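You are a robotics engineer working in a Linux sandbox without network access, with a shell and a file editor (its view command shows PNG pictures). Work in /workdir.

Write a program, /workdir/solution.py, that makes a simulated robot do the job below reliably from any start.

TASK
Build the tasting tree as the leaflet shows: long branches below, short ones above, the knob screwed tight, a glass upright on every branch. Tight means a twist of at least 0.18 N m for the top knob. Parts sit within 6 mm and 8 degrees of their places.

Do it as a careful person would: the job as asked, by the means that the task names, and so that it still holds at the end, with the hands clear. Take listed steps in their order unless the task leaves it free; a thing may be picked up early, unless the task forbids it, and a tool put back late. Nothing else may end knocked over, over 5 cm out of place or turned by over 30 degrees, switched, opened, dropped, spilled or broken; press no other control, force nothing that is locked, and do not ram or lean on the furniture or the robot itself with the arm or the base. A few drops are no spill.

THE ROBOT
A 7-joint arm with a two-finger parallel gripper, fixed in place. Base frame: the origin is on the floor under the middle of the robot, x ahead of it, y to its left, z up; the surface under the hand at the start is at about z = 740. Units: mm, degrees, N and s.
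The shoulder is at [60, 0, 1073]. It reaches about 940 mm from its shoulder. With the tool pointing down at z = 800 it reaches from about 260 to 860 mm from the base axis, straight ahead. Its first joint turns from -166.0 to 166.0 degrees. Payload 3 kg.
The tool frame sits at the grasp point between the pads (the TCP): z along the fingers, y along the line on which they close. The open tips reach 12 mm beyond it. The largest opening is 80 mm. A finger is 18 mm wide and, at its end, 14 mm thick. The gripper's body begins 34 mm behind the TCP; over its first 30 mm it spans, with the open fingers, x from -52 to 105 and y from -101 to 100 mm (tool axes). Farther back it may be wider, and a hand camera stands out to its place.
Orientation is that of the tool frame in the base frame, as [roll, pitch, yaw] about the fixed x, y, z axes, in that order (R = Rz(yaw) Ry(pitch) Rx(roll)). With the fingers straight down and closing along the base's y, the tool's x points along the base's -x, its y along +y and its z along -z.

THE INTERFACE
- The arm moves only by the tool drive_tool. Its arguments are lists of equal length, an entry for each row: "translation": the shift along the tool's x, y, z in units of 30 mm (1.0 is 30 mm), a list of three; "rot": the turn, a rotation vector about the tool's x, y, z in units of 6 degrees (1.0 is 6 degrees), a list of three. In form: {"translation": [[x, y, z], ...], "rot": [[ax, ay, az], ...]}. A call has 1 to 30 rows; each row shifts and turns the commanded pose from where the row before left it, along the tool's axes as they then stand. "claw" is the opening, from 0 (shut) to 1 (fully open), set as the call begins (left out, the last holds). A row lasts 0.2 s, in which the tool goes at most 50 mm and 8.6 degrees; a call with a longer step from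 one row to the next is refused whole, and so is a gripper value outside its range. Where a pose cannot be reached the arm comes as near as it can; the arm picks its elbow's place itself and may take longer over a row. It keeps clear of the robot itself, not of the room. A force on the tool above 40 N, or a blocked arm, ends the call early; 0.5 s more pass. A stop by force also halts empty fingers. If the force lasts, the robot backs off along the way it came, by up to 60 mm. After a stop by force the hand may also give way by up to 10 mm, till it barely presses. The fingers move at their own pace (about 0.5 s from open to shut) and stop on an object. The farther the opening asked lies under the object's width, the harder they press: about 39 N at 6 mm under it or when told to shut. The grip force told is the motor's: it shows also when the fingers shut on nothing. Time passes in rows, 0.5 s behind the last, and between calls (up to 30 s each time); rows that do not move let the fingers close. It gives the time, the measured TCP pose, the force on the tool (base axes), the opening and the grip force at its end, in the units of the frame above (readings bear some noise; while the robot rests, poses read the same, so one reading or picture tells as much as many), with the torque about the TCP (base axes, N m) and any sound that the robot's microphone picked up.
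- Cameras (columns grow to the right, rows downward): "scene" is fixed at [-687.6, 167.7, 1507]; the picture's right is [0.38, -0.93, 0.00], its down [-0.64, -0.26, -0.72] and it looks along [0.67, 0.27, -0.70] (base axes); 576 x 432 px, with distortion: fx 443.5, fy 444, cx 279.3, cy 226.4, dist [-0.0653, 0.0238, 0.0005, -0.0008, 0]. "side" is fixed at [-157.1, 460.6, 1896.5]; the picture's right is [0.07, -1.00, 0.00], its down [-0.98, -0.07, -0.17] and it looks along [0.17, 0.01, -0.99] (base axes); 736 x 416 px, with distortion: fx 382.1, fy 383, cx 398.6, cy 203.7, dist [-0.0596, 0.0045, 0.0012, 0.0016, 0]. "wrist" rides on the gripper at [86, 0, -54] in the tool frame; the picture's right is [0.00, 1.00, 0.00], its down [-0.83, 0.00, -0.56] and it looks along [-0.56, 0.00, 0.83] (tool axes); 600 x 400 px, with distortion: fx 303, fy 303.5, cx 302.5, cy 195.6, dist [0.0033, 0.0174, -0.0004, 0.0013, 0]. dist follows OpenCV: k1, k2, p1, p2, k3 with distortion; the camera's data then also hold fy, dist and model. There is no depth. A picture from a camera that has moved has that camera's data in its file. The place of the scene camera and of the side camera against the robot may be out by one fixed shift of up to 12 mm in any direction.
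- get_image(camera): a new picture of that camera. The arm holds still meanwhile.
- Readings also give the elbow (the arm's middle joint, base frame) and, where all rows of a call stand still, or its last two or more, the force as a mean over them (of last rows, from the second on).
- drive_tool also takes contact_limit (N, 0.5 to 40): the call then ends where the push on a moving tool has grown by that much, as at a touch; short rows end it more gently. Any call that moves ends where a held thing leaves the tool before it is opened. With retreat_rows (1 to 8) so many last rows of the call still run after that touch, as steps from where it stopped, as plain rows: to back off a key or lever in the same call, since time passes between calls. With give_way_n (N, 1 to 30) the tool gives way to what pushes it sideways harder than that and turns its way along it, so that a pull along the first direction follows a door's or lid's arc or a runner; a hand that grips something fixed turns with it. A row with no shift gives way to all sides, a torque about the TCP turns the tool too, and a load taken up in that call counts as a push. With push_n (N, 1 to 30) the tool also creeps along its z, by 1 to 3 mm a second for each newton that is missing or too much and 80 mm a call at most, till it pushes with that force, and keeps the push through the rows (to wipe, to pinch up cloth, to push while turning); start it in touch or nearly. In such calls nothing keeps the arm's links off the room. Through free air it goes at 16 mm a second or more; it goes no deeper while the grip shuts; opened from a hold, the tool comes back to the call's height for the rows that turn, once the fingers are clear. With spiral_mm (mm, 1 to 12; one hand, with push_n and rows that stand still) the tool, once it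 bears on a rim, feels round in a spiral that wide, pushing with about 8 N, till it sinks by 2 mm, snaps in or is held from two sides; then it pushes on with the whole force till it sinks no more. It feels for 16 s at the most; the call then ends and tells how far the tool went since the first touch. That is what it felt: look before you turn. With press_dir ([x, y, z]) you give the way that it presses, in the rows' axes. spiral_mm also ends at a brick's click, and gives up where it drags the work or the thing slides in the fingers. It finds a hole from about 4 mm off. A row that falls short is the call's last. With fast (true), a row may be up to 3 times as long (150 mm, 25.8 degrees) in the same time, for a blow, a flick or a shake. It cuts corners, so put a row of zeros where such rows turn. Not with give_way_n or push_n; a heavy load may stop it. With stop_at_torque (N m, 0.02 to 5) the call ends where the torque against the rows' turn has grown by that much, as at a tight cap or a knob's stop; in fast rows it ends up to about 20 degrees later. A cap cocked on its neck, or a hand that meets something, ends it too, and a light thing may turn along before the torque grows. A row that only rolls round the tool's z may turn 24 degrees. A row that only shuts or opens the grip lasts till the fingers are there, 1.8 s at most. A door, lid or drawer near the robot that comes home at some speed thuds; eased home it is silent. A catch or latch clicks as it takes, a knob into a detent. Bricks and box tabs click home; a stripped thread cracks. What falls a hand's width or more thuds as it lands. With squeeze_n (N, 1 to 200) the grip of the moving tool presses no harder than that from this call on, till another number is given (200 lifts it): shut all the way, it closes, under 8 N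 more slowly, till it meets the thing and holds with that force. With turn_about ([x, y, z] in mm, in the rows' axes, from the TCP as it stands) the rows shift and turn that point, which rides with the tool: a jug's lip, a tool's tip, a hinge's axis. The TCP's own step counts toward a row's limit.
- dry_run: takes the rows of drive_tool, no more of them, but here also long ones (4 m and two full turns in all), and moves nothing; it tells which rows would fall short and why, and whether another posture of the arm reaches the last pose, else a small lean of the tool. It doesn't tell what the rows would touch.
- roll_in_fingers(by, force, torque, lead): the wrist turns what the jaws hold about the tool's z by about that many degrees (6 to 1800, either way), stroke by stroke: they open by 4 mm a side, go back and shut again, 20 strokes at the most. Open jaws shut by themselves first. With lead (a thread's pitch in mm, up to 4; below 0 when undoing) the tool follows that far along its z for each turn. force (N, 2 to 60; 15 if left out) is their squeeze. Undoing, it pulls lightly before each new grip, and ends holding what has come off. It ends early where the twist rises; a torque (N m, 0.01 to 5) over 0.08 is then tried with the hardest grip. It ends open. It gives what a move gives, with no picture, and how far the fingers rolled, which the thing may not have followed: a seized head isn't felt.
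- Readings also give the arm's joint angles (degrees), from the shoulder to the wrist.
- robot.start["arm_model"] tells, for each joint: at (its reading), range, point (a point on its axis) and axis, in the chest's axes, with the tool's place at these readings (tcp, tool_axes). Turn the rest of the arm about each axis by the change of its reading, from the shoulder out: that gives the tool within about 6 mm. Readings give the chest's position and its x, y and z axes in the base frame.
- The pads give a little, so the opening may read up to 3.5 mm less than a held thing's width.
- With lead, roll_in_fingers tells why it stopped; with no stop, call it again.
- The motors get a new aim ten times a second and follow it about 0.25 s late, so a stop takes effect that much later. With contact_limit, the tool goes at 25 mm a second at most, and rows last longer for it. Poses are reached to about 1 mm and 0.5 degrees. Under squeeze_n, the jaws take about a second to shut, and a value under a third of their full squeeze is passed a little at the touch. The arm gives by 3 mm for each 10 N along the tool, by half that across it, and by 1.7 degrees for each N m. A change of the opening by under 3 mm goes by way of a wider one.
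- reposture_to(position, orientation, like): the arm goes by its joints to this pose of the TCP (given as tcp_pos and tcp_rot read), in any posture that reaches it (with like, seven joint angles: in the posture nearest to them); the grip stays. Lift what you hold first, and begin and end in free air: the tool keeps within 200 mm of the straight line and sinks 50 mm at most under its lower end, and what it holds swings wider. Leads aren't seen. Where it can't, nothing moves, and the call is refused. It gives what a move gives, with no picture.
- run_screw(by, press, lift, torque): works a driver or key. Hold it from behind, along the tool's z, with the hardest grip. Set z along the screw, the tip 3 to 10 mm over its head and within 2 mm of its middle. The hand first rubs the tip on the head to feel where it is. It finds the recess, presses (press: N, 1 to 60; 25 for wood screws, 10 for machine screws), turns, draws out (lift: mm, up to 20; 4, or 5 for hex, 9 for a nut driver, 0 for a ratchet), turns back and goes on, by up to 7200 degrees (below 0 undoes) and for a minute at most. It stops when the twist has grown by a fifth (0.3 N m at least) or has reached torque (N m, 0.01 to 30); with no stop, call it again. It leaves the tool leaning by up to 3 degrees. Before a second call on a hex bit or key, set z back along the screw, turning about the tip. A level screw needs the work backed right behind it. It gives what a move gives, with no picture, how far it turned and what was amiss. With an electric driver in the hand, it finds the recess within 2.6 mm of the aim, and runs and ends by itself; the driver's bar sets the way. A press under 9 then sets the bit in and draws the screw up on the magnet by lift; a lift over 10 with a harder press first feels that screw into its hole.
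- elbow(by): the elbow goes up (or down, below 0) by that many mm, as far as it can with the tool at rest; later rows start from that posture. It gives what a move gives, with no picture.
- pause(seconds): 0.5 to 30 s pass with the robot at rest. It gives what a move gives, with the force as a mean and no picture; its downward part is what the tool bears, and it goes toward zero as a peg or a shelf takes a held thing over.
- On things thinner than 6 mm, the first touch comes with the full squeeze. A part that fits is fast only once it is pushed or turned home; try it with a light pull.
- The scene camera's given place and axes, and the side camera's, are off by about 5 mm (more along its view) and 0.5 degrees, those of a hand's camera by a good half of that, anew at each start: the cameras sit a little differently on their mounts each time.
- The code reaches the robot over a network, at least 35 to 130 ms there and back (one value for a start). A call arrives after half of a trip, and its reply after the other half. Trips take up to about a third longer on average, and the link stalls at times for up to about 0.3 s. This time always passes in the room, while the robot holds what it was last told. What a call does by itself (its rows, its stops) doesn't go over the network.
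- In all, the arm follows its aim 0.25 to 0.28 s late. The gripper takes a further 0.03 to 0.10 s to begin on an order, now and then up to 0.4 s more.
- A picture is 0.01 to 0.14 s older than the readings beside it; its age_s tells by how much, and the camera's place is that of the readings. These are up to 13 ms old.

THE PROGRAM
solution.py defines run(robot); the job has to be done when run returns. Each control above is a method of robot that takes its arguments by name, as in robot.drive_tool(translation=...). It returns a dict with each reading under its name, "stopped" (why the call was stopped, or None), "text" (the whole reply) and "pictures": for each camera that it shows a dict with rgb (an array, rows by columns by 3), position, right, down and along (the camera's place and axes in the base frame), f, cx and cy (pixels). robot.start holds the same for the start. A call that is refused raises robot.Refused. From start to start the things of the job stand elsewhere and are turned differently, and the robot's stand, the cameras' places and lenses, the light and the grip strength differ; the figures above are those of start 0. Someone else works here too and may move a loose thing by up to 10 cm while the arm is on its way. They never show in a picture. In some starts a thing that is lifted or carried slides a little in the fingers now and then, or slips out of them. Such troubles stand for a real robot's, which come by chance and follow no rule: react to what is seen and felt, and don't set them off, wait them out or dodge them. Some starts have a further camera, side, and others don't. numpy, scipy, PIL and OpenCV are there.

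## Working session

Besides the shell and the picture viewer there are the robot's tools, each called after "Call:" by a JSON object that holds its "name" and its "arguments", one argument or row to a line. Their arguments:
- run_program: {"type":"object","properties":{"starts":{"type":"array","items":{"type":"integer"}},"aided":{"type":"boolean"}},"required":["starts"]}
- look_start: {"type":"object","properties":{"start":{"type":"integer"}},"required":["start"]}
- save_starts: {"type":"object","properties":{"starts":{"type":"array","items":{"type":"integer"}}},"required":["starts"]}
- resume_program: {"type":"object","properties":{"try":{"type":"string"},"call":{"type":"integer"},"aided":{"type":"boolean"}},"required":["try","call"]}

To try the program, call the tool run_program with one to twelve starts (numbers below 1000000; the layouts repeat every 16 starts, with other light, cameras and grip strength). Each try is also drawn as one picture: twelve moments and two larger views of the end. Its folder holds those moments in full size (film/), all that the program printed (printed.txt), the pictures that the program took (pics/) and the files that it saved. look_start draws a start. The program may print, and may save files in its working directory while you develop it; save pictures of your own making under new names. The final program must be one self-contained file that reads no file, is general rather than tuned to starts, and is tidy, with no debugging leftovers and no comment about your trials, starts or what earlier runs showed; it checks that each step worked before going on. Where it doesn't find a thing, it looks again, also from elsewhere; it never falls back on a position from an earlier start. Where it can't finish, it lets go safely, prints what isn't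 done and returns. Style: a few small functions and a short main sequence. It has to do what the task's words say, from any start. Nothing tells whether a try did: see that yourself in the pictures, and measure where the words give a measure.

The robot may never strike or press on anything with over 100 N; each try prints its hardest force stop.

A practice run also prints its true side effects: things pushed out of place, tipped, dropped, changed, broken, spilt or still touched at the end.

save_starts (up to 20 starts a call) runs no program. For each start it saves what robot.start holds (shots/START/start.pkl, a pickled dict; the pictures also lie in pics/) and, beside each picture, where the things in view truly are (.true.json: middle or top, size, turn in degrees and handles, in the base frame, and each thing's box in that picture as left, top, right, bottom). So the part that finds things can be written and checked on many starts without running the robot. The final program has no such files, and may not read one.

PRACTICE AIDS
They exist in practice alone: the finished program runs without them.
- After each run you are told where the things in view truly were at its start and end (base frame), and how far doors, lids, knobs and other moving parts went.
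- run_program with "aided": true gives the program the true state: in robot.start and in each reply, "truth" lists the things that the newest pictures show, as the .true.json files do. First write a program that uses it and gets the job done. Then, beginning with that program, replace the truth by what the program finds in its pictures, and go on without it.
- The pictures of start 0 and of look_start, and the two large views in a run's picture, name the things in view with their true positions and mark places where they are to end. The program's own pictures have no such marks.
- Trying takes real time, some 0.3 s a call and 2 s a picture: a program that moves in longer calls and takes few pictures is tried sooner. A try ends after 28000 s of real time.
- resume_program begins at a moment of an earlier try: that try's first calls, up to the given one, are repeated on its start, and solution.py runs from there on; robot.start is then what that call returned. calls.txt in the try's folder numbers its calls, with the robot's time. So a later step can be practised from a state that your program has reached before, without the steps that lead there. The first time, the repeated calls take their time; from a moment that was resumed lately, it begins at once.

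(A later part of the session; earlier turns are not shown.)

```bash
cd /workdir && cat src/e_cell.py
```

```text
# ---------------------------------------------------------------- the work place

SWEEPS = ((495, 0, -17), (600, 60, -25), (420, 170, -34))
SEATED = (1, 1, 1, 0.3, 1, 1)
KNOB_TRAVEL = 5.5


def climb(hand, level):
    """Poses from the hand's up to a level: straight up, or partly inwards where the reach ends."""
    top = at_height(hand, level)
    if top[2, 3] < hand[2, 3] + 2:
        return [hand]
    if forearm_of(top)[1] > 0 or level < LOW_TOP + 20:
        return [hand, top]
    return [hand, raised(hand, max(LOW_TOP - hand[2, 3], 2)), within_reach(top)]


def legs(corners):
    return [pose for a, b in zip(corners, corners[1:]) for pose in glide(a, b, 30.0)]


class Cell:
    """The arm, and what is known of the things round it."""

    def __init__(self, robot):
        self.robot, self.arm = robot, Arm(robot)
        self.drift, self.mount, self.calibrated = np.eye(4), np.eye(4), False
        self.steps, self.tight = leaflet_steps(), False
        self.leaflet, self.tree, self.loose, self.table = None, None, [], None
        self.held, self.grip, self.origin = None, None, None

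    def places(self, filled):
        return [place for step in self.steps for place in step if (place.pose is not None) == filled]

    def due(self):
        """The empty places of the first step that is not done."""
        return next(filter(None, ([place for place in step if place.pose is None] for step in self.steps)), [])

    def missing(self):
        return (collections.Counter(place.kind for place in self.places(False))
                - collections.Counter(part.kind for part in self.loose))

    def besides(self, *parts):
        return [part for part in [self.leaflet, self.tree, self.held] + self.loose if part and part not in parts]

    def fill(self, place, pose):
        place.pose = pose
        self.tree.shape = tree_shape([(place.kind, place.pose) for place in self.places(True)])

    # ------------------------------------------------------------ moving about

    def top(self):
        return self.tree.cloud[:, 2].max() if self.tree else TABLE_Z + 250

    def level(self):
        """The height of the hand at which it, and what it holds, pass over the tree."""
        return self.top() + 25 + (self.grip[2, 3] if self.held else 15)

    def clears(self, hands, parts):
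        """Whether the hand at these poses, and what it holds, keep well off the parts."""
        if self.leaflet is None:
            return True
        room = Room([part for part in parts if part])
        return all(room.gap(hand) > 10 and (
            not self.held or room.gap_round(self.held.kind, hand @ inverse(self.grip)) > 10) for hand in hands)

    def way_to(self, goal):
        """Up, across where the leaflet lets the hand pass, and down."""
        step = HANDLING[self.held.kind].pace if self.held else 45.0
        for level in self.level() + np.arange(0, 200, 20):
            up, down = (climb(pose, level) for pose in (self.arm.aim, goal))
            *across, end = glide(up[-1], down[-1], step, wrist_turn(goal) - self.arm.wrist)
            across = [within_reach(hand) for hand in across] + [end]
            if self.clears(across, [self.leaflet]):
                break
        return legs(up) + across + legs(down[::-1])

    def travel(self, goal, **options):
        """Goes to a pose over the top of things; tells whether the hand got there."""
        for _ in range(2):
            self.arm.follow(self.way_to(goal), **options)
            if self.arm.reply["stopped"]:
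                raise Trouble("a move was stopped: %s" % self.arm.reply["stopped"])
            if distance(self.arm.pose, goal) < 8 and np.linalg.norm(turn_of(inverse(goal) @ self.arm.pose)) < 3:
                return True
        return False

    # ------------------------------------------------------------ looking

    def look(self):
        view = View(self.robot.get_image(camera="wrist")["pictures"]["wrist"], self.arm.pose, self.arm.opening)
        view.camera = self.drift @ view.stated @ self.mount
        if self.held:
            self.held.pose = view.hand @ inverse(self.grip)
        return view

    def look_from(self, hand, **options):
        """A picture from a pose, or from as near it as the reach, the tree and the leaflet allow."""
        for _ in range(20):
            if self.clears([within_reach(hand)], [self.leaflet, self.tree]):
                break
            hand = hand @ shift(*-15 * CAMERA_LOOKS)
        self.travel(within_reach(hand), **options)
        return self.look()

    def look_round(self, point):
        """Close pictures of a point from four sides."""
        outward = bearing(point[:2] - SHOULDER)
        return [self.look_from(looking_at(point, outward + heading, lean, 250), claw=1.0)
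                for heading, lean in ((170, 0), (90, -25), (0, 0), (-80, -25))]

    def overview(self, radius, turn, lean):
        """Pictures from high above, along the table as far as it is seen to go."""
        fixed = [View(picture) for name, picture in self.robot.start["pictures"].items() if name != "wrist"]
        angles, views = list(np.arange(-40.0, 111, 25)), []
        while True:
            top = table_top(fixed + views, 25.0)[:, :2] - SHOULDER
            spans = bearing(top[np.hypot(*top.T) < 750].T)
            over = [angle for angle in angles if spans.min() + 5 < angle < spans.max() - 5]
            if not over:
                return views
            now = azimuth(self.arm.pose)
            angle = min(over if views else (over[0], over[-1]), key=lambda angle: abs(angle - now))
            angles.remove(angle)
            point = apply(shift(*SHOULDER, rz=angle), [radius, 0, TABLE_Z + 445])
            views.append(self.look_from(hand_at(point, angle + turn, lean), claw=1.0))

    # ------------------------------------------------------------ taking stock

    def refit(self, part, views, span=6.0, play=ON_TABLE):
        """Takes a part's pose from pictures, if they show it near where it was."""
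        trial, others = part.copy(), self.besides(part)
        scan(trial, views, others, mesh(span, 1.0), yaws([0] if part.kind in ROUND else [0, -4, 4]))
        if not part.fallen:
            fit(trial, views, others, play)
        trace("refit", part, trial, views, others)  #dev
        if support(trial, views, others)[0] < SEEN:
            return False
        part.pose = trial.pose
        return True

    def check(self, place, views):
        """Records, and tells, whether the pictures show a part sitting in a place."""
        self.fill(place, None)
        seat = raised(self.tree.pose @ place.seat, 0.6 * KNOB_TRAVEL * (place.kind == "knob" and not self.tight))
        part = Part(place.kind, seat)
        if self.refit(part, views, 3.0, SEATED) and distance(part.pose, seat) < 4.5 and tilt_of(part.pose) < 5:
            self.fill(place, inverse(self.tree.pose) @ part.pose if place.kind in DISH_AT else place.seat)
        return place.pose is not None

    def calibrate(self, views):
        """Finds how the camera sits on the hand, from pictures of the bare foot from four sides."""
        equations = np.vstack([np.hstack([np.eye(3), -view.hand[:3, :3]]) for view in views] + [np.eye(6)[2:3]])
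        offsets = np.concatenate([view.hand[:3, 3] - view.stated[:3, 3] for view in views] + [[0]])
        drift, foot = shift(*np.linalg.lstsq(equations, offsets, rcond=None)[0][:3]), self.tree.copy()
        for view in views:
            view.camera = drift @ view.stated
        scan(foot, views, [], mesh(9, 1.5), yaws([0]))
        fit(foot, views, play=(5, 5, 3, 0, 0, 5), reaches=(8, 6, 4, 3, 2, 1.5, 1.5), mount_play=(3, 3, 5, .5, .5, .5))
        trace("calibrate", self.tree, foot, views, [])  #dev
        if min(support(foot, [view])[0] for view in views) < 0.55:
            raise Trouble("the foot did not stay in its place")
        self.drift, self.mount = drift, inverse(drift @ views[0].stated) @ views[0].camera
        self.tree.pose, self.calibrated = foot.pose, True

    def inspect(self):
        """Takes the tree's pose from close pictures, and checks its glasses and the places that are due."""
        views = self.look_round(np.r_[self.tree.at[:2], self.top() - 105])
        if not self.calibrated:
            self.calibrate(views)
        elif not self.refit(self.tree, views):
            raise Trouble("the tree did not stay in its place")
        for place in itertools.chain(*self.steps):
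            if place in self.due() or place.kind == "glass" and place.pose is not None:
                self.check(place, views)
        return views

    def find_tree(self, views, grid):
        """Tells whether the pictures show the foot, in its old place or anywhere else."""
        if self.places(True) and self.refit(self.tree, views):
            return True
        found = find_foot(self.tree or Part("foot", np.eye(4)), views, grid, [self.leaflet])
        if found and self.calibrated:
            found.pose[2, 3] = self.tree.at[2]
        self.tree = found or self.tree
        return found is not None

    def search_fallen(self, views):
        """Looks closely at what stands out from the table and the tree, for parts that are missing."""
        near = self.tree.at + mesh(150, 6.0)
        points = np.vstack([table_top(views, 6.0) + [0, 0, z] for z in (10, 22)]
                           + [near + [0, 0, z] for z in range(34, 200, 12)])
        for spot in strange_spots(views, points, self.besides()):
            if self.missing():
                close = self.look_round(spot)
                others = [other for other in self.besides() if other is self.leaflet
                          or np.linalg.norm(other.at - spot) < 280]
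                part = best_seen([find_fallen(kind, spot, close, others) for kind in self.missing()], close, others)
                trace("fallen", Part(part.kind, shift(*spot)), part, close, others)  #dev
                if part.score > SEEN:
                    self.loose.append(part)

    def survey(self):
        """Finds the leaflet, the tree and the loose parts, from other sides too if some are missing."""
        seen, close, self.loose = [], [], []
        for sweep in SWEEPS:
            views = self.overview(*sweep)
            seen += views
            self.leaflet, self.table, grid = find_leaflet(seen), table_top(seen, 20.0), table_top(seen, 3.0)
            if not close and self.find_tree(views, grid):
                close = self.inspect()
                for view in seen:
                    view.camera = self.drift @ view.stated @ self.mount
            if close:
                grid[:, 2] = self.table[:, 2] = self.tree.at[2]
                self.loose += find_parts(self.missing(), views, grid, self.besides())
                if self.missing() and sweep != SWEEPS[0]:
                    self.search_fallen(seen + close)
                if not self.missing():
                    return
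        if not close:
            raise Trouble("the foot was not found")
```

```bash
cd /workdir && cat src/b_vision.py src/b_vision2.py
```

```text
# ---------------------------------------------------------------- pictures

def sample(image, pixels):
    """An image's values at an array of pixels."""
    count = pixels.size // 2
    flat = np.resize(pixels.astype(np.float32), (count // 256 + 1, 256, 2))
    values = cv2.remap(image, flat, None, cv2.INTER_LINEAR, borderMode=cv2.BORDER_REPLICATE)
    return values.reshape(flat.size // 2, -1)[:count].reshape(pixels.shape[:-1] + image.shape[2:])


def grain_of(image, blur):
    """The direction of the edges as a vector of twice their angle, of length up to one."""
    gx, gy = (cv2.Sobel(image, -1, *d, scale=1 / 8) for d in ((1, 0), (0, 1)))
    tensor = np.dstack([(gx * gx - gy * gy).sum(2), 2 * (gx * gy).sum(2), (gx * gx + gy * gy).sum(2)])
    tensor = cv2.GaussianBlur(tensor, (0, 0), 0.7)
    return cv2.GaussianBlur(tensor[..., :2] / (tensor[..., 2:] + 0.005), (0, 0), blur)


def doubled(normals):
    return np.stack([normals[..., 0] ** 2 - normals[..., 1] ** 2, 2 * normals[..., 0] * normals[..., 1]], -1)


def colours_of(rgb):
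    """Masks of the table's green, of brass, of the knob's red, of the leaflet's white, and of grey."""
    smooth = cv2.blur(rgb, (3, 3))
    logs = np.log(smooth + 8)
    red, yellow = logs[..., 0] - logs[..., 1], logs[..., 1] - logs[..., 2]
    red -= np.percentile(red, 4)
    green = red < 0.13
    level, cast = np.median(smooth[..., 1][green]), np.median(yellow[green])
    masks = {"green": green & (yellow < cast + 0.3), "red": red > 0.85}
    masks["brass"] = ((yellow > cast + 0.3) | (smooth[..., 0] > 245)) & ~masks["red"]
    masks["grey"] = ~(masks["green"] | masks["red"] | masks["brass"])
    masks["white"] = (smooth.min(2) > 1.3 * level) & ~green & (yellow < cast + 0.2)
    return {name: mask.astype(np.float32) for name, mask in masks.items()}


class View:
    """A picture, with what is needed to compare it with shapes."""

    def __init__(self, picture, hand=None, opening=0.0):
        self.lens, self.hand, self.stated = picture, hand, np.eye(4)
        self.stated[:3] = np.column_stack([picture[key] for key in ("right", "down", "along", "position")])
        self.camera = self.stated
        self.fingers = Shape(fingers(opening))
        rgb = picture["rgb"].astype(np.float32)
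        logs = np.log(rgb + 8)
        self.tones = np.dstack([0.25 * np.sqrt(rgb + 4).mean(2), 2 * (logs[..., 0] - logs[..., 1]),
                                1.5 * (logs[..., 1] - logs[..., 2])])
        self.grain = grain_of(self.tones, 0.7)
        self.colours = colours_of(rgb)

    def project(self, points, camera=None):
        local = apply(inverse(self.camera if camera is None else camera), points)
        x, y = (local[..., i] / np.maximum(local[..., 2], 1) for i in (0, 1))
        k1, k2, p1, p2, _ = self.lens["dist"]
        r2 = np.minimum(x * x + y * y, 3)
        scale = 1 + k1 * r2 + k2 * r2 * r2 + 2 * (p1 * y + p2 * x)
        return np.stack([(x * scale + p2 * r2) * self.lens["f"] + self.lens["cx"],
                         (y * scale + p1 * r2) * self.lens["fy"] + self.lens["cy"]], -1)

    def sees(self, points, others=()):
        """Which points are in the picture and hidden neither by the fingers nor by other parts."""
        eye, pixels = self.camera[:3, 3], self.project(points)
        seen = ((pixels > 4) & (pixels < np.array(self.tones.shape[1::-1]) - 5)).all(1)
        screens = [(other.shape, other.pose, 0.8) for other in others]
        screens += [] if self.hand is None else [(self.fingers, self.hand, 1.5)]
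        for shape, pose, slack in screens:
            if seen.any():
                into = inverse(pose)
                seen[seen] = ~shape.hides(apply(into, points[seen]), apply(into, eye), slack)
        return seen

    def outline(self, part, others=()):
        """The part's edge points in sight (in its own frame), their pixels and the edges' normals."""
        edges = part.shape.outline(apply(inverse(part.pose), self.camera[:3, 3]))
        edges = edges[self.sees(apply(part.pose, edges[:, :3]), [o for o in others if o is not part])]
        pixels = self.project(apply(part.pose, edges[:, :3]))
        along = self.project(apply(part.pose, edges[:, :3] + edges[:, 3:])) - pixels
        length = np.linalg.norm(along, axis=1)
        keep = length > 0.25
        return edges[keep, :3], pixels[keep], (along[:, ::-1] * [-1, 1])[keep] / length[keep, None]

    def match(self, part, reach, others=()):
        """Edge points of the part, with the nearest edge in the picture across each, and its normal."""
        points, pixels, normals = self.outline(part, others)
        if len(points) == 0:
            return points, pixels, normals
        steps = np.arange(-reach - 1, reach + 1.01, 0.5)
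        across = pixels[:, None] + steps[:, None] * normals[:, None]
        profile = sum(sample(self.tones, across + side * (normals[:, None, ::-1] * [-1, 1]))
                      for side in (-1, 0, 1)) / 3
        slope, steps = np.linalg.norm(profile[:, 3:] - profile[:, :-3], axis=2), steps[1:-2] + 0.25
        before, here, after = slope[:, :-2], slope[:, 1:-1], slope[:, 2:]
        merit = np.minimum(here, 0.5) * (here >= np.maximum(before, after)) * np.exp(-(steps[1:-1] / reach) ** 2)
        offset = steps[1:-1] + 0.25 * (before - after) / np.minimum(before - 2 * here + after, -1e-6)
        offset, found = offset[np.arange(len(points)), merit.argmax(1)], merit.max(1) > 0.08
        return points[found], (pixels + offset[:, None] * normals)[found], normals[found]


def support(part, views, others=()):
    """How well the pictures show the part's edges (up to 1), and how many edge points are in sight."""
    scores = [np.zeros(0)]
    for view in views:
        _, pixels, normals = view.outline(part, others)
        if len(pixels):
            scores.append((sample(view.grain, pixels) * doubled(normals)).sum(1))
    scores = np.concatenate(scores)
    return scores.sum() / (len(scores) + 10), len(scores)


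def settle(residuals, play, gone, softness):
    """A robust least-squares step for unknowns that may vary by about `play` each and have `gone` so far."""
    errors = residuals(np.zeros(len(play)))
    slopes = np.column_stack([(residuals(0.01 * unit) - errors) / 0.01 if free else 0 * errors
                              for unit, free in zip(np.eye(len(play)), play)]) * play
    step = np.zeros(len(play))
    for _ in range(8):
        weighted = slopes.T / (1 + ((errors + slopes @ step) / softness) ** 2)
        step = -np.linalg.solve(weighted @ slopes + np.eye(len(play)), weighted @ errors + gone / (play + 1e-9))
    return step * play


ON_TABLE = (10, 10, 0, 0, 0, 10)
ROUND = ("sleeve", "knob", "glass")


def fit(part, views, others=(), play=ON_TABLE, reaches=(4, 3, 2, 1.5), mount_play=(0,) * 6):
    """Moves the part (and, given play, the camera on its mount) till its edges lie on the pictures'."""
    play = np.array(play + mount_play, float)
    play[5] *= part.kind not in ROUND
    gone = np.zeros(12)
    for reach in reaches:
        matches = [view.match(part, reach, others) for view in views]

        def residuals(x):
            pose, nudge = part.pose @ shift(*x[:6]), shift(*x[6:])
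            return np.concatenate([((view.project(apply(pose, points), view.camera @ nudge) - pixels) * normals).sum(1)
                                   for view, (points, pixels, normals) in zip(views, matches)])

        step = settle(residuals, play, gone, reach / 4)
        gone += step
        part.pose = part.pose @ shift(*step[:6])
        for view in views:
            view.camera = view.camera @ shift(*step[6:])


def scan(part, views, others, shifts, turns, blur=0.1):
    """Moves the part by the best of some turns (in its own frame) and shifts (in the base frame)."""
    trials, scores = [part.copy(turn) for turn in turns], []
    grains = [cv2.GaussianBlur(view.grain, (0, 0), blur) for view in views]
    for trial in trials:
        total, count = np.zeros(len(shifts)), 10
        for view, grain in zip(views, grains):
            points, _, normals = view.outline(trial, [other for other in others if other is not part])
            keep = slice(None, None, len(points) // (300 if blur < 1 else 50) + 1)
            if len(points):
                seen = sample(grain, view.project(apply(trial.pose, points[keep]) + shifts[:, None]))
                total, count = total + (seen * doubled(normals[keep])).sum((1, 2)), count + len(points[keep])
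        scores.append(total / count)
    turn, place = np.unravel_index(np.argmax(scores), np.shape(scores))
    part.pose = shift(*shifts[place]) @ trials[turn].pose


def mesh(span, step, axes=np.eye(3)[:2]):
    """A square or cube of shifts along some axes."""
    ticks = np.arange(-span, span + 0.01, step)
    return np.array(list(itertools.product(ticks, repeat=len(axes)))) @ axes


def yaws(angles):
    return [shift(rz=angle) for angle in angles]
# ---------------------------------------------------------------- finding parts

def rays_to_level(view, mask, z):
    """Where the pixels of a mask's largest patch lie on a level plane."""
    count, labels, stats, _ = cv2.connectedComponentsWithStats(cv2.erode(mask, np.ones((3, 3))).astype(np.uint8))
    if count < 2:
        return np.empty((0, 2))
    pixels = np.argwhere((labels == 1 + stats[1:, 4].argmax())[::3, ::3])[:, ::-1] * 3.0
    lens = view.lens
    matrix = np.array([[lens["f"], 0, lens["cx"]], [0, lens["fy"], lens["cy"]], [0, 0, 1.0]])
    flat = cv2.undistortPoints(pixels[:, None].copy(), matrix, np.array(lens["dist"], float))[:, 0]
    rays, eye = np.c_[flat, np.ones(len(flat))] @ view.camera[:3, :3].T, view.camera[:3, 3]
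    rays = rays[rays[:, 2] < -0.2]
    return (eye + rays * (z - eye[2]) / rays[:, 2:])[:, :2]


def table_top(views, step):
    """A grid over as much of the table within reach as the views have shown."""
    green = np.vstack([rays_to_level(view, view.colours["green"], TABLE_Z) for view in views])
    grid = np.mgrid[-1000:1000:step, -1000:1000:step].reshape(2, -1).T
    grid = grid[np.hypot(*grid.T) < 1000] + SHOULDER
    grid = grid[Delaunay(green[ConvexHull(green).vertices]).find_simplex(grid) >= 0]
    return np.c_[grid, np.full(len(grid), TABLE_Z)]


def tint(views, points, colour, others=()):
    """The share of the views that show a colour at each point, and the number that see the point."""
    seen = np.array([view.sees(points, others) for view in views])
    shown = np.array([sample(view.colours[colour], view.project(points)) for view in views])
    return (seen * shown).sum(0) / (seen.sum(0) + 0.01), seen.sum(0)


def find_leaflet(views):
    """The pose in which the card covers most white and has least white beside it."""
    card = SHAPES["leaflet"].solids[0]
    inside = [(x, y, 0) for x in np.linspace(-0.93, 0.6, 6) for y in np.linspace(-0.95, 0.95, 8)]
    beside = [point for t in np.linspace(-1, 1, 8) for point in ((-1.1, t, 0), (t, -1.07, 0), (t, 1.07, 0))]
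    points = apply(card.frame, card.half * np.array(inside + beside))
    signs = np.r_[np.ones(len(inside)), -np.ones(len(beside))]
    grid = table_top(views, 25.0)
    white, seen = tint(views, grid + [0, 0, 60], "white")
    middle = np.median(grid[np.argsort(-white * np.minimum(seen, 3))[:80]], axis=0)
    pose = shift(*middle, rz=bearing(middle[:2] - SHOULDER))
    for step, ticks in ((40.0, range(-4, 5)), (16.0, range(-3, 4)), (6.0, range(-2, 3))):
        poses = [pose @ shift(step * i, step * j, rz=step * k / 5) for i, j, k in itertools.product(ticks, repeat=3)]
        white, seen = tint(views, np.vstack([apply(pose, points) for pose in poses]), "white")
        pose = poses[(((white - 0.4) * np.sqrt(seen)).reshape(len(poses), -1) @ signs).argmax()]
    leaflet = Part("leaflet", pose)
    fit(leaflet, views, reaches=(10, 8, 6, 4, 3))
    return leaflet


SEEN = 0.42
RINGS = {"foot": (14.2, 74.8, "grey"), "hub": (24, 29.6, "brass"), "branch": (12.3, 24.7, "brass"),
         "glass": (68.2, 26.1, "grey"), "sleeve": (70, 11.9, "grey"), "knob": (30, 13.8, "red")}


def ring_places(family, views, grid, others, most):
    """The places on the table over which the family's top rim shows best, in its colour."""
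    z, radius, colour = RINGS[family]
    if family == "foot":
        grid = grid[tint(views, grid + [0, 0, z], "green", others)[0] < 0.3]
    else:
        grid = grid[tint(views, grid + [0, 0, z], colour, others)[0] > 0.45]
    a = np.linspace(0, 2 * np.pi, 20, endpoint=False)
    ring, total, count = np.c_[radius * np.cos(a), radius * np.sin(a), z + 0 * a], np.zeros(len(grid)), 0.5
    for view in views:
        seen = view.sees(grid + [0, 0, z], others)
        if seen.any():
            pixels = view.project(grid[seen, None] + ring)
            along = np.roll(pixels, 1, 1) - np.roll(pixels, -1, 1)
            along /= np.linalg.norm(along, axis=2, keepdims=True) + 1e-9
            total[seen] -= (sample(view.grain, pixels) * doubled(along)).sum(2).mean(1)
        count = count + seen
    score, places = total / count, []
    while len(places) < most and len(grid) and score.max() > 0.15:
        places.append(grid[score.argmax()])
        score[np.linalg.norm(grid - places[-1], axis=1) < 22] = 0
    return places


def guesses_at(family, place, views, others):
    """Parts that may stand at a place; a branch's bar tells its direction."""
    if family != "branch":
        return [Part(family, shift(*place))]
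    angles = np.arange(0, 360, 3.0)
    bar = np.array([(-r, side, 29) for side in (0, -11, 11) for r in range(30, 58, 4)])
    points = np.vstack([apply(shift(*place, rz=angle), bar) for angle in angles])
    brass = tint(views, points, "brass", others)[0].reshape(len(angles), 3, -1).mean(2) @ [1, -0.2, -0.2]
    yaw = angles[(brass + np.roll(brass, 1) + np.roll(brass, -1)).argmax()]
    return [Part(kind, shift(*place, rz=yaw) @ shift(-dish)) for kind, dish in DISH_AT.items()]


def best_seen(parts, views, others):
    """Scores some guesses, and gives the one that explains most of the pictures' edges."""
    def merit(part):
        part.score, count = support(part, views, others)
        return (part.score - 0.3) * count
    return max(parts, key=merit)


def overlap(a, b):
    return distance(a.pose, b.pose) < 250 and b.shape.gap(apply(inverse(b.pose) @ a.pose, a.shape.cloud)).min() < -1


def find_foot(known, views, grid, others):
    """The foot with what is known to be on it, wherever it stands, or None."""
    guesses = [Part("foot", shift(*place, rz=bearing(known.pose[:3, 0])), known.shape)
               for place in ring_places("foot", views, grid, others, 3)]
    for guess in guesses:
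        scan(guess, views, others, mesh(1.5, 1.5), yaws(range(-45, 45, 3)))
        fit(guess, views, others)
        guess.score = support(guess, views, others)[0]
    return max((guess for guess in guesses if guess.score > SEEN), key=lambda guess: guess.score, default=None)


def find_parts(wanted, views, grid, others):
    """Up to the wanted numbers of parts that stand on the grid besides the others, best seen first."""
    found, parts = [], []
    for family in sorted({kind.split()[-1] for kind in wanted}):
        for place in ring_places(family, views, grid, others, 14 if family in ("branch", "glass") else 3):
            guesses = guesses_at(family, place, views, others)
            for guess in guesses:
                if family == "hub":
                    scan(guess, views, others, mesh(1.5, 1.5), yaws(range(0, 90, 6)))
                fit(guess, views, others)
            found.append(best_seen(guesses, views, others))
    for part in sorted(found, key=lambda part: -part.score):
        if (part.score > SEEN and sum(other.kind == part.kind for other in parts) < wanted[part.kind]
                and not any(overlap(part, other) for other in parts + others)):
            parts.append(part)
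    return parts


def strange_spots(views, points, others):
    """The middles of the largest clumps of points that show as neither bare table nor a known part."""
    points = points[tint(views, points, "green")[0] < 0.3]
    green, count, spots = np.zeros(len(points)), 0, []
    for view in views:
        eye = view.camera[:3, 3]
        free = view.sees(eye + (points - eye) * (TABLE_Z - eye[2]) / (points[:, 2:] - eye[2]), others)
        green, count = green + free * sample(view.colours["green"], view.project(points)), count + free
    points = points[(count > 2) & (green < 0.15 * count)]
    while len(spots) < 3 and len(points) > 8:
        densest = points[KDTree(points).query_ball_point(points, 20, return_length=True).argmax()]
        spots.append(points[np.linalg.norm(points - densest, axis=1) < 45].mean(0))
        points = points[np.linalg.norm(points - densest, axis=1) > 70]
    return spots


def attitudes(kind):
    """The ways in which a fallen part may be turned: round ones may lie, flat ones only lean."""
    tilts = [shift(rz=heading) @ shift(ry=tilt) @ shift(rz=-heading)
             for tilt in np.arange(0, 100 if kind in ROUND else 40, 11.25)
             for heading in np.linspace(0, 360, 1 + int(32 * np.sin(np.radians(tilt))), endpoint=False)]
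    return [tilt @ yaw for tilt in tilts for yaw in yaws(range(0, 360, 12) if kind in DISH_AT else [0])]


def find_fallen(kind, spot, views, others):
    """The pose near a spot, however tilted, in which close pictures show a part best."""
    turns, guesses = attitudes(kind), []
    middle = shift(*-SHAPES[kind].cloud.mean(0))
    for first in range(7):
        guess = Part(kind, shift(*spot))
        scan(guess, views, [], mesh(20, 4, np.eye(3)), [turn @ middle for turn in turns[first::7]], blur=2.5)
        fit(guess, views, others, (10,) * 6, reaches=(10, 8, 6, 4, 3))
        if kind == "hub":
            scan(guess, views, others, mesh(0, 1), yaws(range(0, 90, 3)))
        fit(guess, views, others, (3,) * 6)
        guesses.append(guess)
    part = best_seen(guesses, views, others)
    if kind in ROUND:
        part.pose = shift(*part.at, rz=bearing(part.pose[:3, 2])) @ shift(ry=tilt_of(part.pose))
    part.fallen = True
    return part
```

```bash
cd /workdir && cat devtail.py devlog.py sim.py; cat runs/025_start20/printed.txt | cut -c1-260 | head -150
```

```text
"dev helpers, exec'd after the sources"
import sys,pickle,os,time
sys.path.insert(0,'/workdir')
import devlog
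np.set_printoptions(precision=2,suppress=True,linewidth=170)
CELL=[None]
T0=time.time()
def save(cell,name=None):
    name=name or 'p%d'%len(cell.places(True));P=[p for p in [cell.leaflet,cell.tree,cell.held]+cell.loose]
    pickle.dump(dict(st={k:getattr(cell,k) for k in('drift','mount','table','grip','origin')},parts=[p and (p.kind,p.pose) for p in P],places=[p.pose for s in cell.steps for p in s],aim=cell.arm.aim),open(name+'.ck','wb'))
    print('CK',name,'call',cell.robot.n,'t',cell.arm.reply['clock'],'real',round(time.time()-T0))
def trace(tag,part,trial,views,others):
    sc=support(trial,views,others);print(f'  {tag} {part.kind} #{SHOT[0]}',six(inverse(part.pose)@trial.pose),f'{sc[0]:.2f}/{sc[1]}');shot(views[-1],[trial],others)
def six(p): return np.r_[p[:3,3],turn_of(p)]
def tell(cell,tag,ref=None):
    r=cell.arm.reply;a=cell.arm
    print(tag,'t',r['clock'],'F',a.force,'w',r['gripper_width'],'' if ref is None else np.r_[(a.pose-ref)[:3,3],turn_of(inverse(ref)@a.pose)],(r['stopped'] or '')[11:50],{k[:150]:v for k,v in r.items() if k not in KNOWN and not k.startswith('stopped in')} or '')
KNOWN={'clock','tcp_pos','tcp_rot','wrist_force','torque','gripper_width','gripper_force','joint angles','elbow','stopped','text','pictures','truth','mean force','chest position','chest axes','stops so far',"joints allow a turn about the tool's z of"}
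SHOT=[0]
def shot(view,parts,others=None):
    im=(255*(view.lens['rgb'][:,:,::-1]/255.)**.7).astype(np.uint8).copy()
    for p in parts:
        for u in view.outline(p,parts if others is None else others)[1]: cv2.circle(im,tuple(np.round(u*16).astype(int).tolist()),8,(255,0,255),-1,cv2.LINE_AA,4)
    cv2.imwrite('shot%03d.jpg'%SHOT[0],im);SHOT[0]+=1
"""Development only: records every call of a run so that it can be replayed offline."""
import pickle,time
class Rec:
    def __init__(s,robot):
        s._r=robot;s.start=robot.start;s.Refused=robot.Refused;s._f=open('log.pkl','wb');pickle.dump(('start',{},robot.start),s._f);s.n=0
    def __getattr__(s,name):
        def call(**kw):
            try: r=getattr(s._r,name)(**kw)
            except s.Refused as e:
                pickle.dump((name,kw,e.args),s._f);s._f.flush();raise
            s.n+=1;s.last=r;pickle.dump((name,kw,r),s._f);s._f.flush();return r
        return call
def load(d):
    out=[]
    with open(d+'/log.pkl','rb') as f:
        while True:
            try: out.append(pickle.load(f))
            except EOFError: return out
class End(BaseException): pass
class Replay:
    class Refused(Exception): pass
    def __init__(s,d):
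        s.log=load(d);s.start=s.log[0][2];s.n=0
    def __getattr__(s,name):
        def call(**kw):
            s.n+=1
            if s.n>=len(s.log): raise End('log over')
            n,k,r=s.log[s.n]
            if n!=name: raise End(f'diverged at {s.n}: {name} instead of {n}')
            if isinstance(r,tuple): raise s.Refused(*r)
            return r
        return call
"offline: the planner and the paths, on a kinematic stand-in"
exec(open('/workdir/lib.py').read())
import sys,time,builtins
def trace(*a): pass
def tell(*a): pass
def save(*a): pass
LOG=[];OUT=[]
def print(*a): OUT.append(' '.join(map(str,a)))
class Fake:
    class Refused(Exception): pass
    def __init__(s,start):
        s.pose=pose_of(start);s.w=80;s.clock=0;s.turn=wrist_turn(s.pose);s.start=s.reply();s.cell=None;s.min={}
    def reply(s):
        return dict(tcp_pos=s.pose[:3,3].tolist(),tcp_rot=Rotation.from_matrix(s.pose[:3,:3]).as_euler('xyz',degrees=True).tolist(),gripper_width=s.w,wrist_force=[0,0,0],stopped=None,clock=s.clock,**{'joint angles':[0]*6+[75-s.turn]})
    def note(s,k,v):
        import inspect as I
        if v<s.min.get(k,(1e9,))[0]: s.min[k]=(round(float(v),1),len(s.cell.places(True)),[f.function for f in I.stack(0) if f.function in('pick','set_down','look_at_tree','lower','tighten','look_round','release')][:1])
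    def drive_tool(s,translation,rot,claw=None,**k):
        assert len(translation)<=30
        c=s.cell
        if claw is not None: s.w=claw*80 if claw else 0
        if c.held and s.w==0: s.w=HANDLING[c.held.kind].width
        others=[p for p in c.besides(c.held) if p is not TARGET[0]];room=Room(others);room.hand=Shape(PALM+fingers(s.w or 60))
        for t,w in zip(translation,rot):
            assert np.linalg.norm(t)*30<=50 and np.linalg.norm(w)*6<=8.6
            s.pose=s.pose@shift(*np.array(t)*30,*np.array(w)*6);s.clock+=.2
            s.turn+=wrap(wrist_turn(s.pose)-s.turn)
            if np.any(t) or np.any(w):
                if TARGET[1]: continue
                s.note('hand',room.gap(s.pose) if s.pose[2,3]>770 or room.gap(s.pose)<2 else 30);(room.gap(s.pose)<1) and OUT.append(f'way hit {len(c.places(True))} z{s.pose[2,3]:.0f} w{s.w} {c.held and c.held.kind} {[p.kind for p in others if (lambda r:(setattr(r,"hand",room.hand),r.gap(s.pose))[1])(Room([p]))<1][:2]}');s.note('spare',forearm_of(s.pose)[1]);s.note('wrist',min(s.turn+117,245-s.turn))
                if c.held:
                    P=s.pose@inverse(c.grip);near=np.linalg.norm((P[:3,3]-c.tree.at)[:2])<110 and np.hypot(*t[:2])<.2
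                    s.note('held',Room([p for p in others if not(near and p is c.tree)]).gap_round(c.held.kind,P))
        s.clock+=.5;return s.reply()
    def dry_run(s,translation,rot):
        p=s.pose
        for t,w in zip(translation,rot): p=p@shift(*np.array(t)*30,*np.array(w)*6)
        return {'would fall short':1} if not -117<wrist_turn(p)<240 else {}
TARGET=[None,False]
_reach=reach_for
def reach_for(cell,part,grip):
    TARGET[0]=part;return _reach(cell,part,grip)
_pick=pick
def pick(cell,part,plan):
    LOG.append((part.kind,round(float(np.degrees(np.arccos(-plan.grip[2,2]))))));_pick(cell,part,plan);TARGET[0]=None
Cell.look=lambda s:None
Cell.refit=lambda *a:True
def check_hold(*a): pass
def check_grip(*a): pass
def support(*a): return 1,100
def push_home(cell,seat): cell.arm.move(raised(seat@cell.grip,HANDLING[cell.held.kind].stop),5.);return True
def roll_tight(cell): return True
_t=tighten
_sf=shift_foot
def shift_foot(cell,way):
    OUT.append(f'way {way}');TARGET[1]=True;_sf(cell,way);TARGET[:]=None,False
def tighten(cell,place):
    TARGET[1]=True;_t(cell,place);TARGET[1]=False
def layout(s):
    try: return pickle.load(open(f'v/lay{s}.pkl','rb'))
    except FileNotFoundError: pass
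    V,L=views_of(survey_dir(s),pickle.load(open(f'v/mount{s}.pkl','rb')))
    d=dict(start={k:L[0][2][k] for k in('tcp_pos','tcp_rot')},table=table_top(V[:7],20.),P=[(k,p) for k,p,sc in pickle.load(open(f'v/parts{s}.pkl','rb')) if sc>.45])
    pickle.dump(d,open(f'v/lay{s}.pkl','wb'));return d
def simulate(s,seed=0,edit=None):
    d=layout(s);P=[Part(k,p.copy()) for k,p in d['P']];robot=Fake(d['start']);cell=robot.cell=Cell(robot);LOG.clear();OUT.clear()
    cell.leaflet=[p for p in P if p.kind=='leaflet'][0];cell.tree=[p for p in P if p.kind=='foot'][0];cell.loose=[p for p in P if p.kind not in('foot','leaflet')];cell.table=d['table']
    rng=np.random.default_rng(seed*100+s);note=''
    if seed:
        m=cell.tree if seed%2 else cell.loose[rng.integers(19)];old=m.pose;eq=ConvexHull(cell.table[:,:2]).equations
        for _ in range(300):
            m.pose=shift(rz=rng.uniform(0,360))@shift(rng.uniform(40,100));m.pose=shift(*m.pose[:3,3])@old@shift(rz=rng.uniform(-25,25))
            if Room(cell.besides(m)).gap_round(m.kind,m.pose)>6 and (m.cloud[:,:2]@eq[:,:2].T+eq[:,2]).max()<0 and KDTree(m.cloud[:,:2]).query(cell.leaflet.cloud[:,:2])[0].min()>6: break
        else: m.pose=old
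        note=f'moved {m.kind} by {distance(old,m.pose):.0f}'
    if edit: note+=edit(cell,rng)
    cell.survey=lambda:cell.look_round(np.r_[cell.tree.at[:2],cell.top()-105]);cell.inspect=cell.survey
    t=time.time();res='ok'
    try: build(cell)
    except Trouble as e: res='FAIL '+str(e)
    builtins.print(s,seed,note,res,len(cell.places(True)),'foot r',round(radius_of(cell.tree.pose)),'parks',sum('Moving a' in o for o in OUT),[o for o in OUT if 'way' in o][:3],'t',round(robot.clock),'cpu',round(time.time()-t),robot.min,''.join(f'{k[0]}{l or ""} ' for k,l in LOG),flush=True)
    return cell
if __name__=='__main__':
    for seed in eval(sys.argv[2]):
        for s in eval(sys.argv[1]): simulate(s,seed)
  calibrate foot #0 [1.09 1.62 0.72 0.   0.   0.85] 0.71/1585
  refit long branch #1 [ 0.53 -0.54  0.49  0.01 -0.11 -0.46] -0.01/866
  refit long branch #2 [ 3.61 -3.32 -0.17 -0.01  0.4   3.99] -0.00/871
  refit long branch #3 [ 0.51  0.52  0.53  0.04 -0.35  4.02] -0.02/867
  refit long branch #4 [ 3.83  2.32  0.98 -0.    0.67  3.78] -0.03/954
['k', 'l', 's', 's', 's', 'h', 'l', 'l', 'g', 's', 'g', 'l', 's', 'g', 'g', 'g', 'g', 'g', 'g']
CK p0 call 18 t 35.3 real 45
  refit long branch #5 [ 0.07 -0.82  0.    0.    0.   -0.04] 0.74/220
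shut t 64.8 F [-0.15 -0.01 -0.04] w 8.0 [ 0.29 -0.86  0.28 -0.2   0.1   0.  ]  
Setback: a move was stopped: stopped in row 3: the held thing left the tool; the commanded pose is now the measured one.
  refit foot #6 [0.04 0.36 0.   0.   0.   0.6 ] 0.71/1577
  refit long branch #7 [ 0.24 -0.28  0.57  0.03  0.03  0.21] -0.01/869
  refit long branch #8 [ 2.86 -3.15  0.49 -0.   -0.09  3.44] -0.01/865
  refit long branch #9 [-1.76 -0.03  0.33  0.02 -0.09  4.15] -0.01/862
  refit long branch #10 [ 4.01  2.89  0.89 -0.03  0.98  4.16] -0.03/952
['k', 'l', 's', 's', 'h', 's', 'l', 'g', 'l', 's', 'l', 'g', 'g', 's', 'g', 'g', 'g', 'g', 'g']
CK p0 call 47 t 108.8 real 119
  refit long branch #11 [ 0.35 -1.22  0.    0.    0.   -0.14] 0.76/226
shut t 138.1 F [ 0.1  -0.04  0.36] w 7.8 [-0.55 -0.    0.38 -0.08 -0.2   0.09]  
  inhand long branch #12 [-0.28 -0.02  0.94  0.02  0.81  0.12] 0.71/178
  refit foot #13 [0.09 0.2  0.   0.   0.   0.14] 0.76/409
  inhand long branch #14 [-0.06  0.89 -0.13 -0.15 -0.22 -0.57] 0.70/179
  tree under the hand 0.72/54
pushed t 161.4 F [ 0.3 -0.5 -1.3] w 7.8 [-0.15 -0.18 20.14  0.15  0.6  -0.11] row 4: the force on the tool changed by 
pushed t 162.8 F [-0.2  0.5 -1.5] w 7.8 [ 0.05 -0.38 19.74  0.15  0.2  -0.11] row 4: the force on the tool changed by 
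spiral t 168.2 F [0.19 0.85 0.88] w 7.8 [-0.05  0.42  0.04  0.33 -0.49  0.39] row 5: it sank and bears again, or is h {'the tool went since the first touch': [-0.1, 0.2, -14.9]}
  refit long branch #15 [-0.79 -0.17  0.54 -0.05  1.63 -0.3 ] 0.73/220
CK p1 call 68 t 172.8 real 194
  refit long branch #16 [-6.16  0.26  0.    0.    0.   -0.82] 0.82/260
shut t 187.0 F [-0.07 -0.07  0.1 ] w 7.9 [-0.13  0.18  1.28  0.1   0.1  -0.01]  
  inhand long branch #17 [-0.27 -0.22  0.1   0.25  0.22  0.49] 0.67/184
  refit foot #18 [ 0.05  0.03  0.    0.    0.   -0.25] 0.72/557
  inhand long branch #19 [ 0.77  0.24  0.09 -0.04 -0.04 -0.17] 0.66/183
  tree under the hand 0.62/229
pushed t 206.4 F [ 0.4  0.1 -0.7] w 7.9 [ 0.24  0.54 17.25 -0.13  0.12  0.36] row 7: the force on the tool changed by 
pushed t 210.1 F [-0.3  1.1 -0.5] w 7.9 [-0.36  0.54 -0.55 -0.01  0.52 -0.13] row 16: the force on the tool changed b 
  refit long branch #20 [-0.33 -0.02  1.    0.02  0.91  0.16] 0.70/224
CK p2 call 87 t 214.5 real 246
  refit long branch #21 [-3.44  1.64  0.    0.    0.   -0.48] 0.84/251
shut t 227.8 F [ 0.1  -0.28 -0.16] w 7.6 [-1.29  0.34  0.48 -0.21  0.1  -0.06]  
  inhand long branch #22 [-0.2   0.03  0.34  0.02  0.19 -0.  ] 0.66/188
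  refit foot #23 [ 0.24 -0.22  0.    0.    0.    0.09] 0.74/740
  inhand long branch #24 [ 0.35 -0.27  1.13 -0.18  0.19  0.07] 0.66/185
  tree under the hand 0.64/223
pushed t 251.1 F [0.4 0.8 1.2] w 7.6 [-0.32 -0.21  2.28 -0.09  0.22 -0.16] row 16: the force on the tool changed b 
  refit long branch #25 [-0.26 -0.08  0.7  -0.01  0.77  0.01] 0.72/238
CK p3 call 106 t 255.5 real 301
  refit long branch #26 [ 1.77  0.45  0.    0.    0.   -0.01] 0.83/259
shut t 269.5 F [-0.04  0.1   0.31] w 7.8 [-1.   -0.95  1.48 -0.2   0.   -0.06]  
  inhand long branch #27 [-0.41  0.09 -0.8   0.02 -0.17  0.18] 0.73/172
  refit foot #28 [ 0.44 -0.47  0.    0.    0.    0.27] 0.73/826
  inhand long branch #29 [-0.01  0.05  2.39 -0.13  0.78 -0.33] 0.74/174
  tree under the hand 0.65/392
pushed t 296.8 F [0.2 0.4 0.2] w 7.8 [ 0.89 -0.04  2.02  0.19  0.09 -0.07] row 18: the force on the tool changed b 
  refit long branch #30 [-0.55  0.38  0.64 -0.02  0.58 -0.39] 0.75/236
CK p4 call 125 t 301.2 real 363
  refit sleeve #31 [ 1.66 -0.98  0.    0.    0.   -0.  ] 0.67/105
shut t 325.9 F [-0.01 -0.31  0.08] w 23.1 [-0.24  0.83  0.38  0.1  -0.1   0.2 ]  
  inhand sleeve #32 [ 0.31  0.02  0.34  0.12 -0.04  0.  ] 0.62/77
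  refit foot #33 [-0.42  0.31  0.    0.    0.    0.31] 0.71/1072
  inhand sleeve #34 [-0.38 -0.23  0.18 -0.03  0.13 -0.  ] 0.62/77
  tree under the hand 0.69/1064
pushed t 345.1 F [ 0.4 -0.7 -0.5] w 23.1 [ 0.1   0.8  10.32  0.1   0.28  0.22]  
  refit sleeve #35 [-0.43  0.82 -0.38  0.02  0.38  0.  ] 0.64/81
CK p5 call 144 t 349.6 real 425
  refit hub #36 [1.52 0.53 0.   0.   0.   0.14] 0.81/197
shut t 360.7 F [ 0.14 -0.1   0.34] w 58.9 [ 0.05  1.3  -1.02 -0.1  -0.1   0.01]  
  inhand hub #37 [-0.04 -0.26  0.09  0.07 -0.    0.  ] 0.79/155
  refit foot #38 [-0.11 -0.04  0.    0.    0.   -0.06] 0.69/906
  inhand hub #39 [ 0.42 -0.23  0.   -0.15 -0.03 -0.3 ] 0.78/155
  tree under the hand 0.67/991
pushed t 375.6 F [-0.3  1.8 -0.2] w 58.9 [-0.75 -0.11 22.79 -0.02 -0.03  0.01] row 13: the force on the tool changed b 
pushed t 379.6 F [ 0.8  0.4 -0.1] w 58.9 [-0.85  0.89  0.19 -0.02 -0.03  0.01] row 17: the force on the tool changed b 
  refit hub #40 [-0.18  0.89 -0.46 -0.01  0.03  0.29] 0.72/181
CK p6 call 162 t 384.0 real 468
  refit knob #41 [1.34 0.79 0.   0.   0.   0.  ] 0.70/75
shut t 396.9 F [0.04 0.03 0.13] w 27.1 [ 0.19 -0.3  -0.62  0.1   0.1  -0.1 ]  
  inhand knob #42 [ 0.98 -0.82 -0.23 -0.07 -1.48  0.  ] 0.57/63
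  refit foot #43 [-0.04  0.03  0.    0.    0.   -0.11] 0.70/883
  inhand knob #44 [-0.22  0.51  1.54 -0.07 -2.29 -0.01] 0.53/58
  tree under the hand 0.68/979
pushed t 411.9 F [1.1 0.4 0.2] w 27.1 [-0.21  1.21 11.28  0.15 -0.37  0.03] row 5: the force on the tool changed by 
pushed t 413.3 F [1.  0.7 0.4] w 26.9 [-0.21  0.51  7.08 -0.04  0.03 -0.07] row 4: the force on the tool changed by 
  refit knob #45 [-0.7   0.81  1.24 -0.   -0.27 -0.  ] 0.57/75
CK p7 call 180 t 417.8 real 514
  refit knob #46 [-1.19  1.16  1.51  0.02  0.01 -0.  ] 0.61/78
roll t 428.7 F [-1.19 -0.93  3.24] w 27.1 [  -0.35    0.38  193.08 -109.52  142.77   -0.12]  
roll t 489.3 F [-0.07  0.12 -0.05] w 41.9 [ -1.05   0.38 191.18  24.43 178.15  -0.2 ]  {'fingers rolled': 990.0, 'strokes': 7}
roll t 548.9 F [ 0.    0.03 -0.01] w 41.9 [  -0.95    0.28  188.88  -25.35 -177.91   -0.07]  {'fingers rolled': 900.0, 'strokes': 6}
roll t 590.4 F [-0.12 -0.09  0.  ] w 41.8 [ -0.45   0.18 188.58 162.9  -76.34  -0.42] t the wrist rose to the torque asked fo {'fingers rolled': 234.0, 'strokes': 5}
rolled t 632.5 F [-0.18 -0.31  0.12] w 42.2 [  -0.25    0.58  190.08 -131.02 -123.21    0.22] t the wrist rose to the torque asked fo {'fingers rolled': 277.0, 'strokes': 5}
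  refit knob #47 [-0.18 -0.37  0.01 -0.04  0.04  0.  ] 0.59/62
CK p7 call 192 t 635.3 real 779
  refit short branch #48 [-1.92 -0.73  0.    0.    0.    0.21] 0.75/202
shut t 650.4 F [-0.17  0.14  0.17] w 7.8 [-0.96 -1.04  1.88 -0.3   0.2  -0.11]  
  inhand short branch #49 [ 0.1   0.04  0.9  -0.02  0.87  0.47] 0.72/148
  refit foot #50 [-0.14  0.07  0.    0.    0.    0.09] 0.73/994
  inhand short branch #51 [ 0.    0.03 -0.24  0.03 -0.45 -0.25] 0.63/148
  tree under the hand 0.69/733
pushed t 665.5 F [-0.3 -0.8 -0.4] w 7.8 [ 0.37 -0.08 19.69  0.01  0.58  0.02] row 4: the force on the tool changed by 
pushed t 667.0 F [0.2 0.9 0. ] w 7.8 [-0.13  0.32 17.39  0.11  0.28 -0.08] row 5: the force on the tool changed by 
pushed t 670.3 F [0.2 0.1 0.6] w 7.8 [-0.53  0.62  1.19  0.01  0.78 -0.08] row 14: the force on the tool changed b 
  refit short branch #52 [-0.46  0.28  0.45 -0.09  0.27 -0.41] 0.65/211
CK p8 call 212 t 674.8 real 834
  refit short branch #53 [ 0.08 -0.56  0.    0.    0.   -0.31] 0.79/220
shut t 691.3 F [-0.17 -0.12 -0.15] w 7.7 [-1.01 -0.15 -0.32  0.2   0.1  -0.23]  
  inhand short branch #54 [-0.12  0.1  -0.04  0.15  0.59  0.11] 0.68/146
  refit foot #55 [ 0.64  0.06  0.    0.    0.   -0.03] 0.70/1099
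  inhand short branch #56 [ 0.24  0.04  0.95  0.07 -0.21  0.17] 0.64/148
  tree under the hand 0.66/833
pushed t 709.5 F [ 0.2 -0.2  0.5] w 7.7 [ 0.31  0.17  1.56 -0.18  0.52  0.07] row 18: the force on the tool changed b 
  refit short branch #57 [-0.16 -0.24  0.46  0.05  0.39  0.42] 0.66/201
CK p9 call 231 t 713.9 real 890
  refit short branch #58 [ 0.45 -0.57  0.    0.    0.   -0.17] 0.78/230
shut t 732.6 F [0.05 0.   0.3 ] w 7.6 [-1.26 -0.09  1.78  0.05 -0.2   0.28]  
  inhand short branch #59 [ 0.11 -0.02 -0.02  0.    0.39 -0.17] 0.66/153
  refit foot #60 [ 0.26 -0.45  0.    0.    0.   -0.04] 0.69/1091
  inhand short branch #61 [-0.23 -0.07  0.34 -0.15  0.01 -0.18] 0.59/151
  tree under the hand 0.72/751
pushed t 749.6 F [-0.1 -0.8  0.1] w 7.6 [ 0.06 -0.37 19.06 -0.18  0.59  0.4 ] row 4: the force on the tool changed by 
pushed t 753.2 F [-0.1 -0.2  0. ] w 7.6 [-1.04 -0.97  0.76 -0.26  0.59 -0.09] row 15: the force on the tool changed b 
  refit short branch #62 [-1.39 -0.16 -0.63 -0.06  0.96  0.35] 0.62/208
CK p10 call 250 t 757.6 real 952
  refit short branch #63 [-1.05 -0.66  0.    0.    0.   -0.57] 0.78/233
shut t 774.4 F [-0.05  0.05  0.07] w 7.2 [-0.16  0.1   0.68 -0.11  0.1  -0.08]  
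  inhand short branch #64 [-0.6   0.01  0.42  0.04  3.24 -0.07] 0.69/149
  refit foot #65 [-0.02 -0.1   0.    0.    0.    0.21] 0.66/1135
Setback: the place of the short branch is out of reach.
set down t 809.2 F [ 1.2 -1.4 -0.1] w 7.2 [ 0.14  0.1   4.48  0.06 -0.    0.32] row 4: the force on the tool changed by 
  refit foot #66 [ 0.01 -0.62  0.    0.    0.   -0.06] 0.71/5736
  refit foot #67 [0.04 0.51 0.   0.   0.   0.03] 0.72/6163
  refit short branch #68 [-0.49  0.04 -0.27 -0.07 -1.02 -4.66] 0.04/778
['g', 'g', 'g', 's', 'g', 'g', 'g', 'g', 'g']
CK p10 call 288 t 850.8 real 1082
  refit short branch #69 [-0.72 -0.43  0.    0.    0.   -3.75] 0.77/231
shut t 871.1 F [0.2  0.14 0.07] w 7.5 [-1.96 -0.35  0.98 -0.08 -0.1   0.14]  
  inhand short branch #70 [-0.01 -0.05  1.01 -0.14  0.56 -0.12] 0.67/145
  refit foot #71 [-0.05 -0.07  0.    0.    0.    0.13] 0.66/1177
Setback: the place of the short branch is out of reach.
set down t 906.3 F [0.2 0.3 0.3] w 7.5 [-1.66  0.25  0.88 -0.03 -0.2  -0.16] row 8: the force on the tool changed by 
  refit foot #72 [ 0.11 -0.61  0.    0.    0.   -0.04] 0.71/5731
  refit foot #73 [0.02 0.71 0.   0.   0.   0.02] 0.72/6139
  refit short branch #74 [ 0.43  0.84 -0.52 -0.1  -1.12 -4.53] 0.04/774
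['g', 'g', 'g', 's', 'g', 'g', 'g', 'g', 'g']
CK p10 call 325 t 948.7 real 1213
  refit short branch #75 [-0.75 -0.71  0.    0.    0.   -0.43] 0.77/233
shut t 967.9 F [ 0.03 -0.02  0.12] w 7.5 [-0.23  0.94  0.18  0.11  0.    0.06]  
  inhand short branch #76 [ 0.09 -0.01  1.23 -0.2   0.65  0.26] 0.65/153
  refit foot #77 [ 0.05 -0.    0.    0.    0.    0.27] 0.65/1151
Setback: the place of the short branch is out of reach.
```

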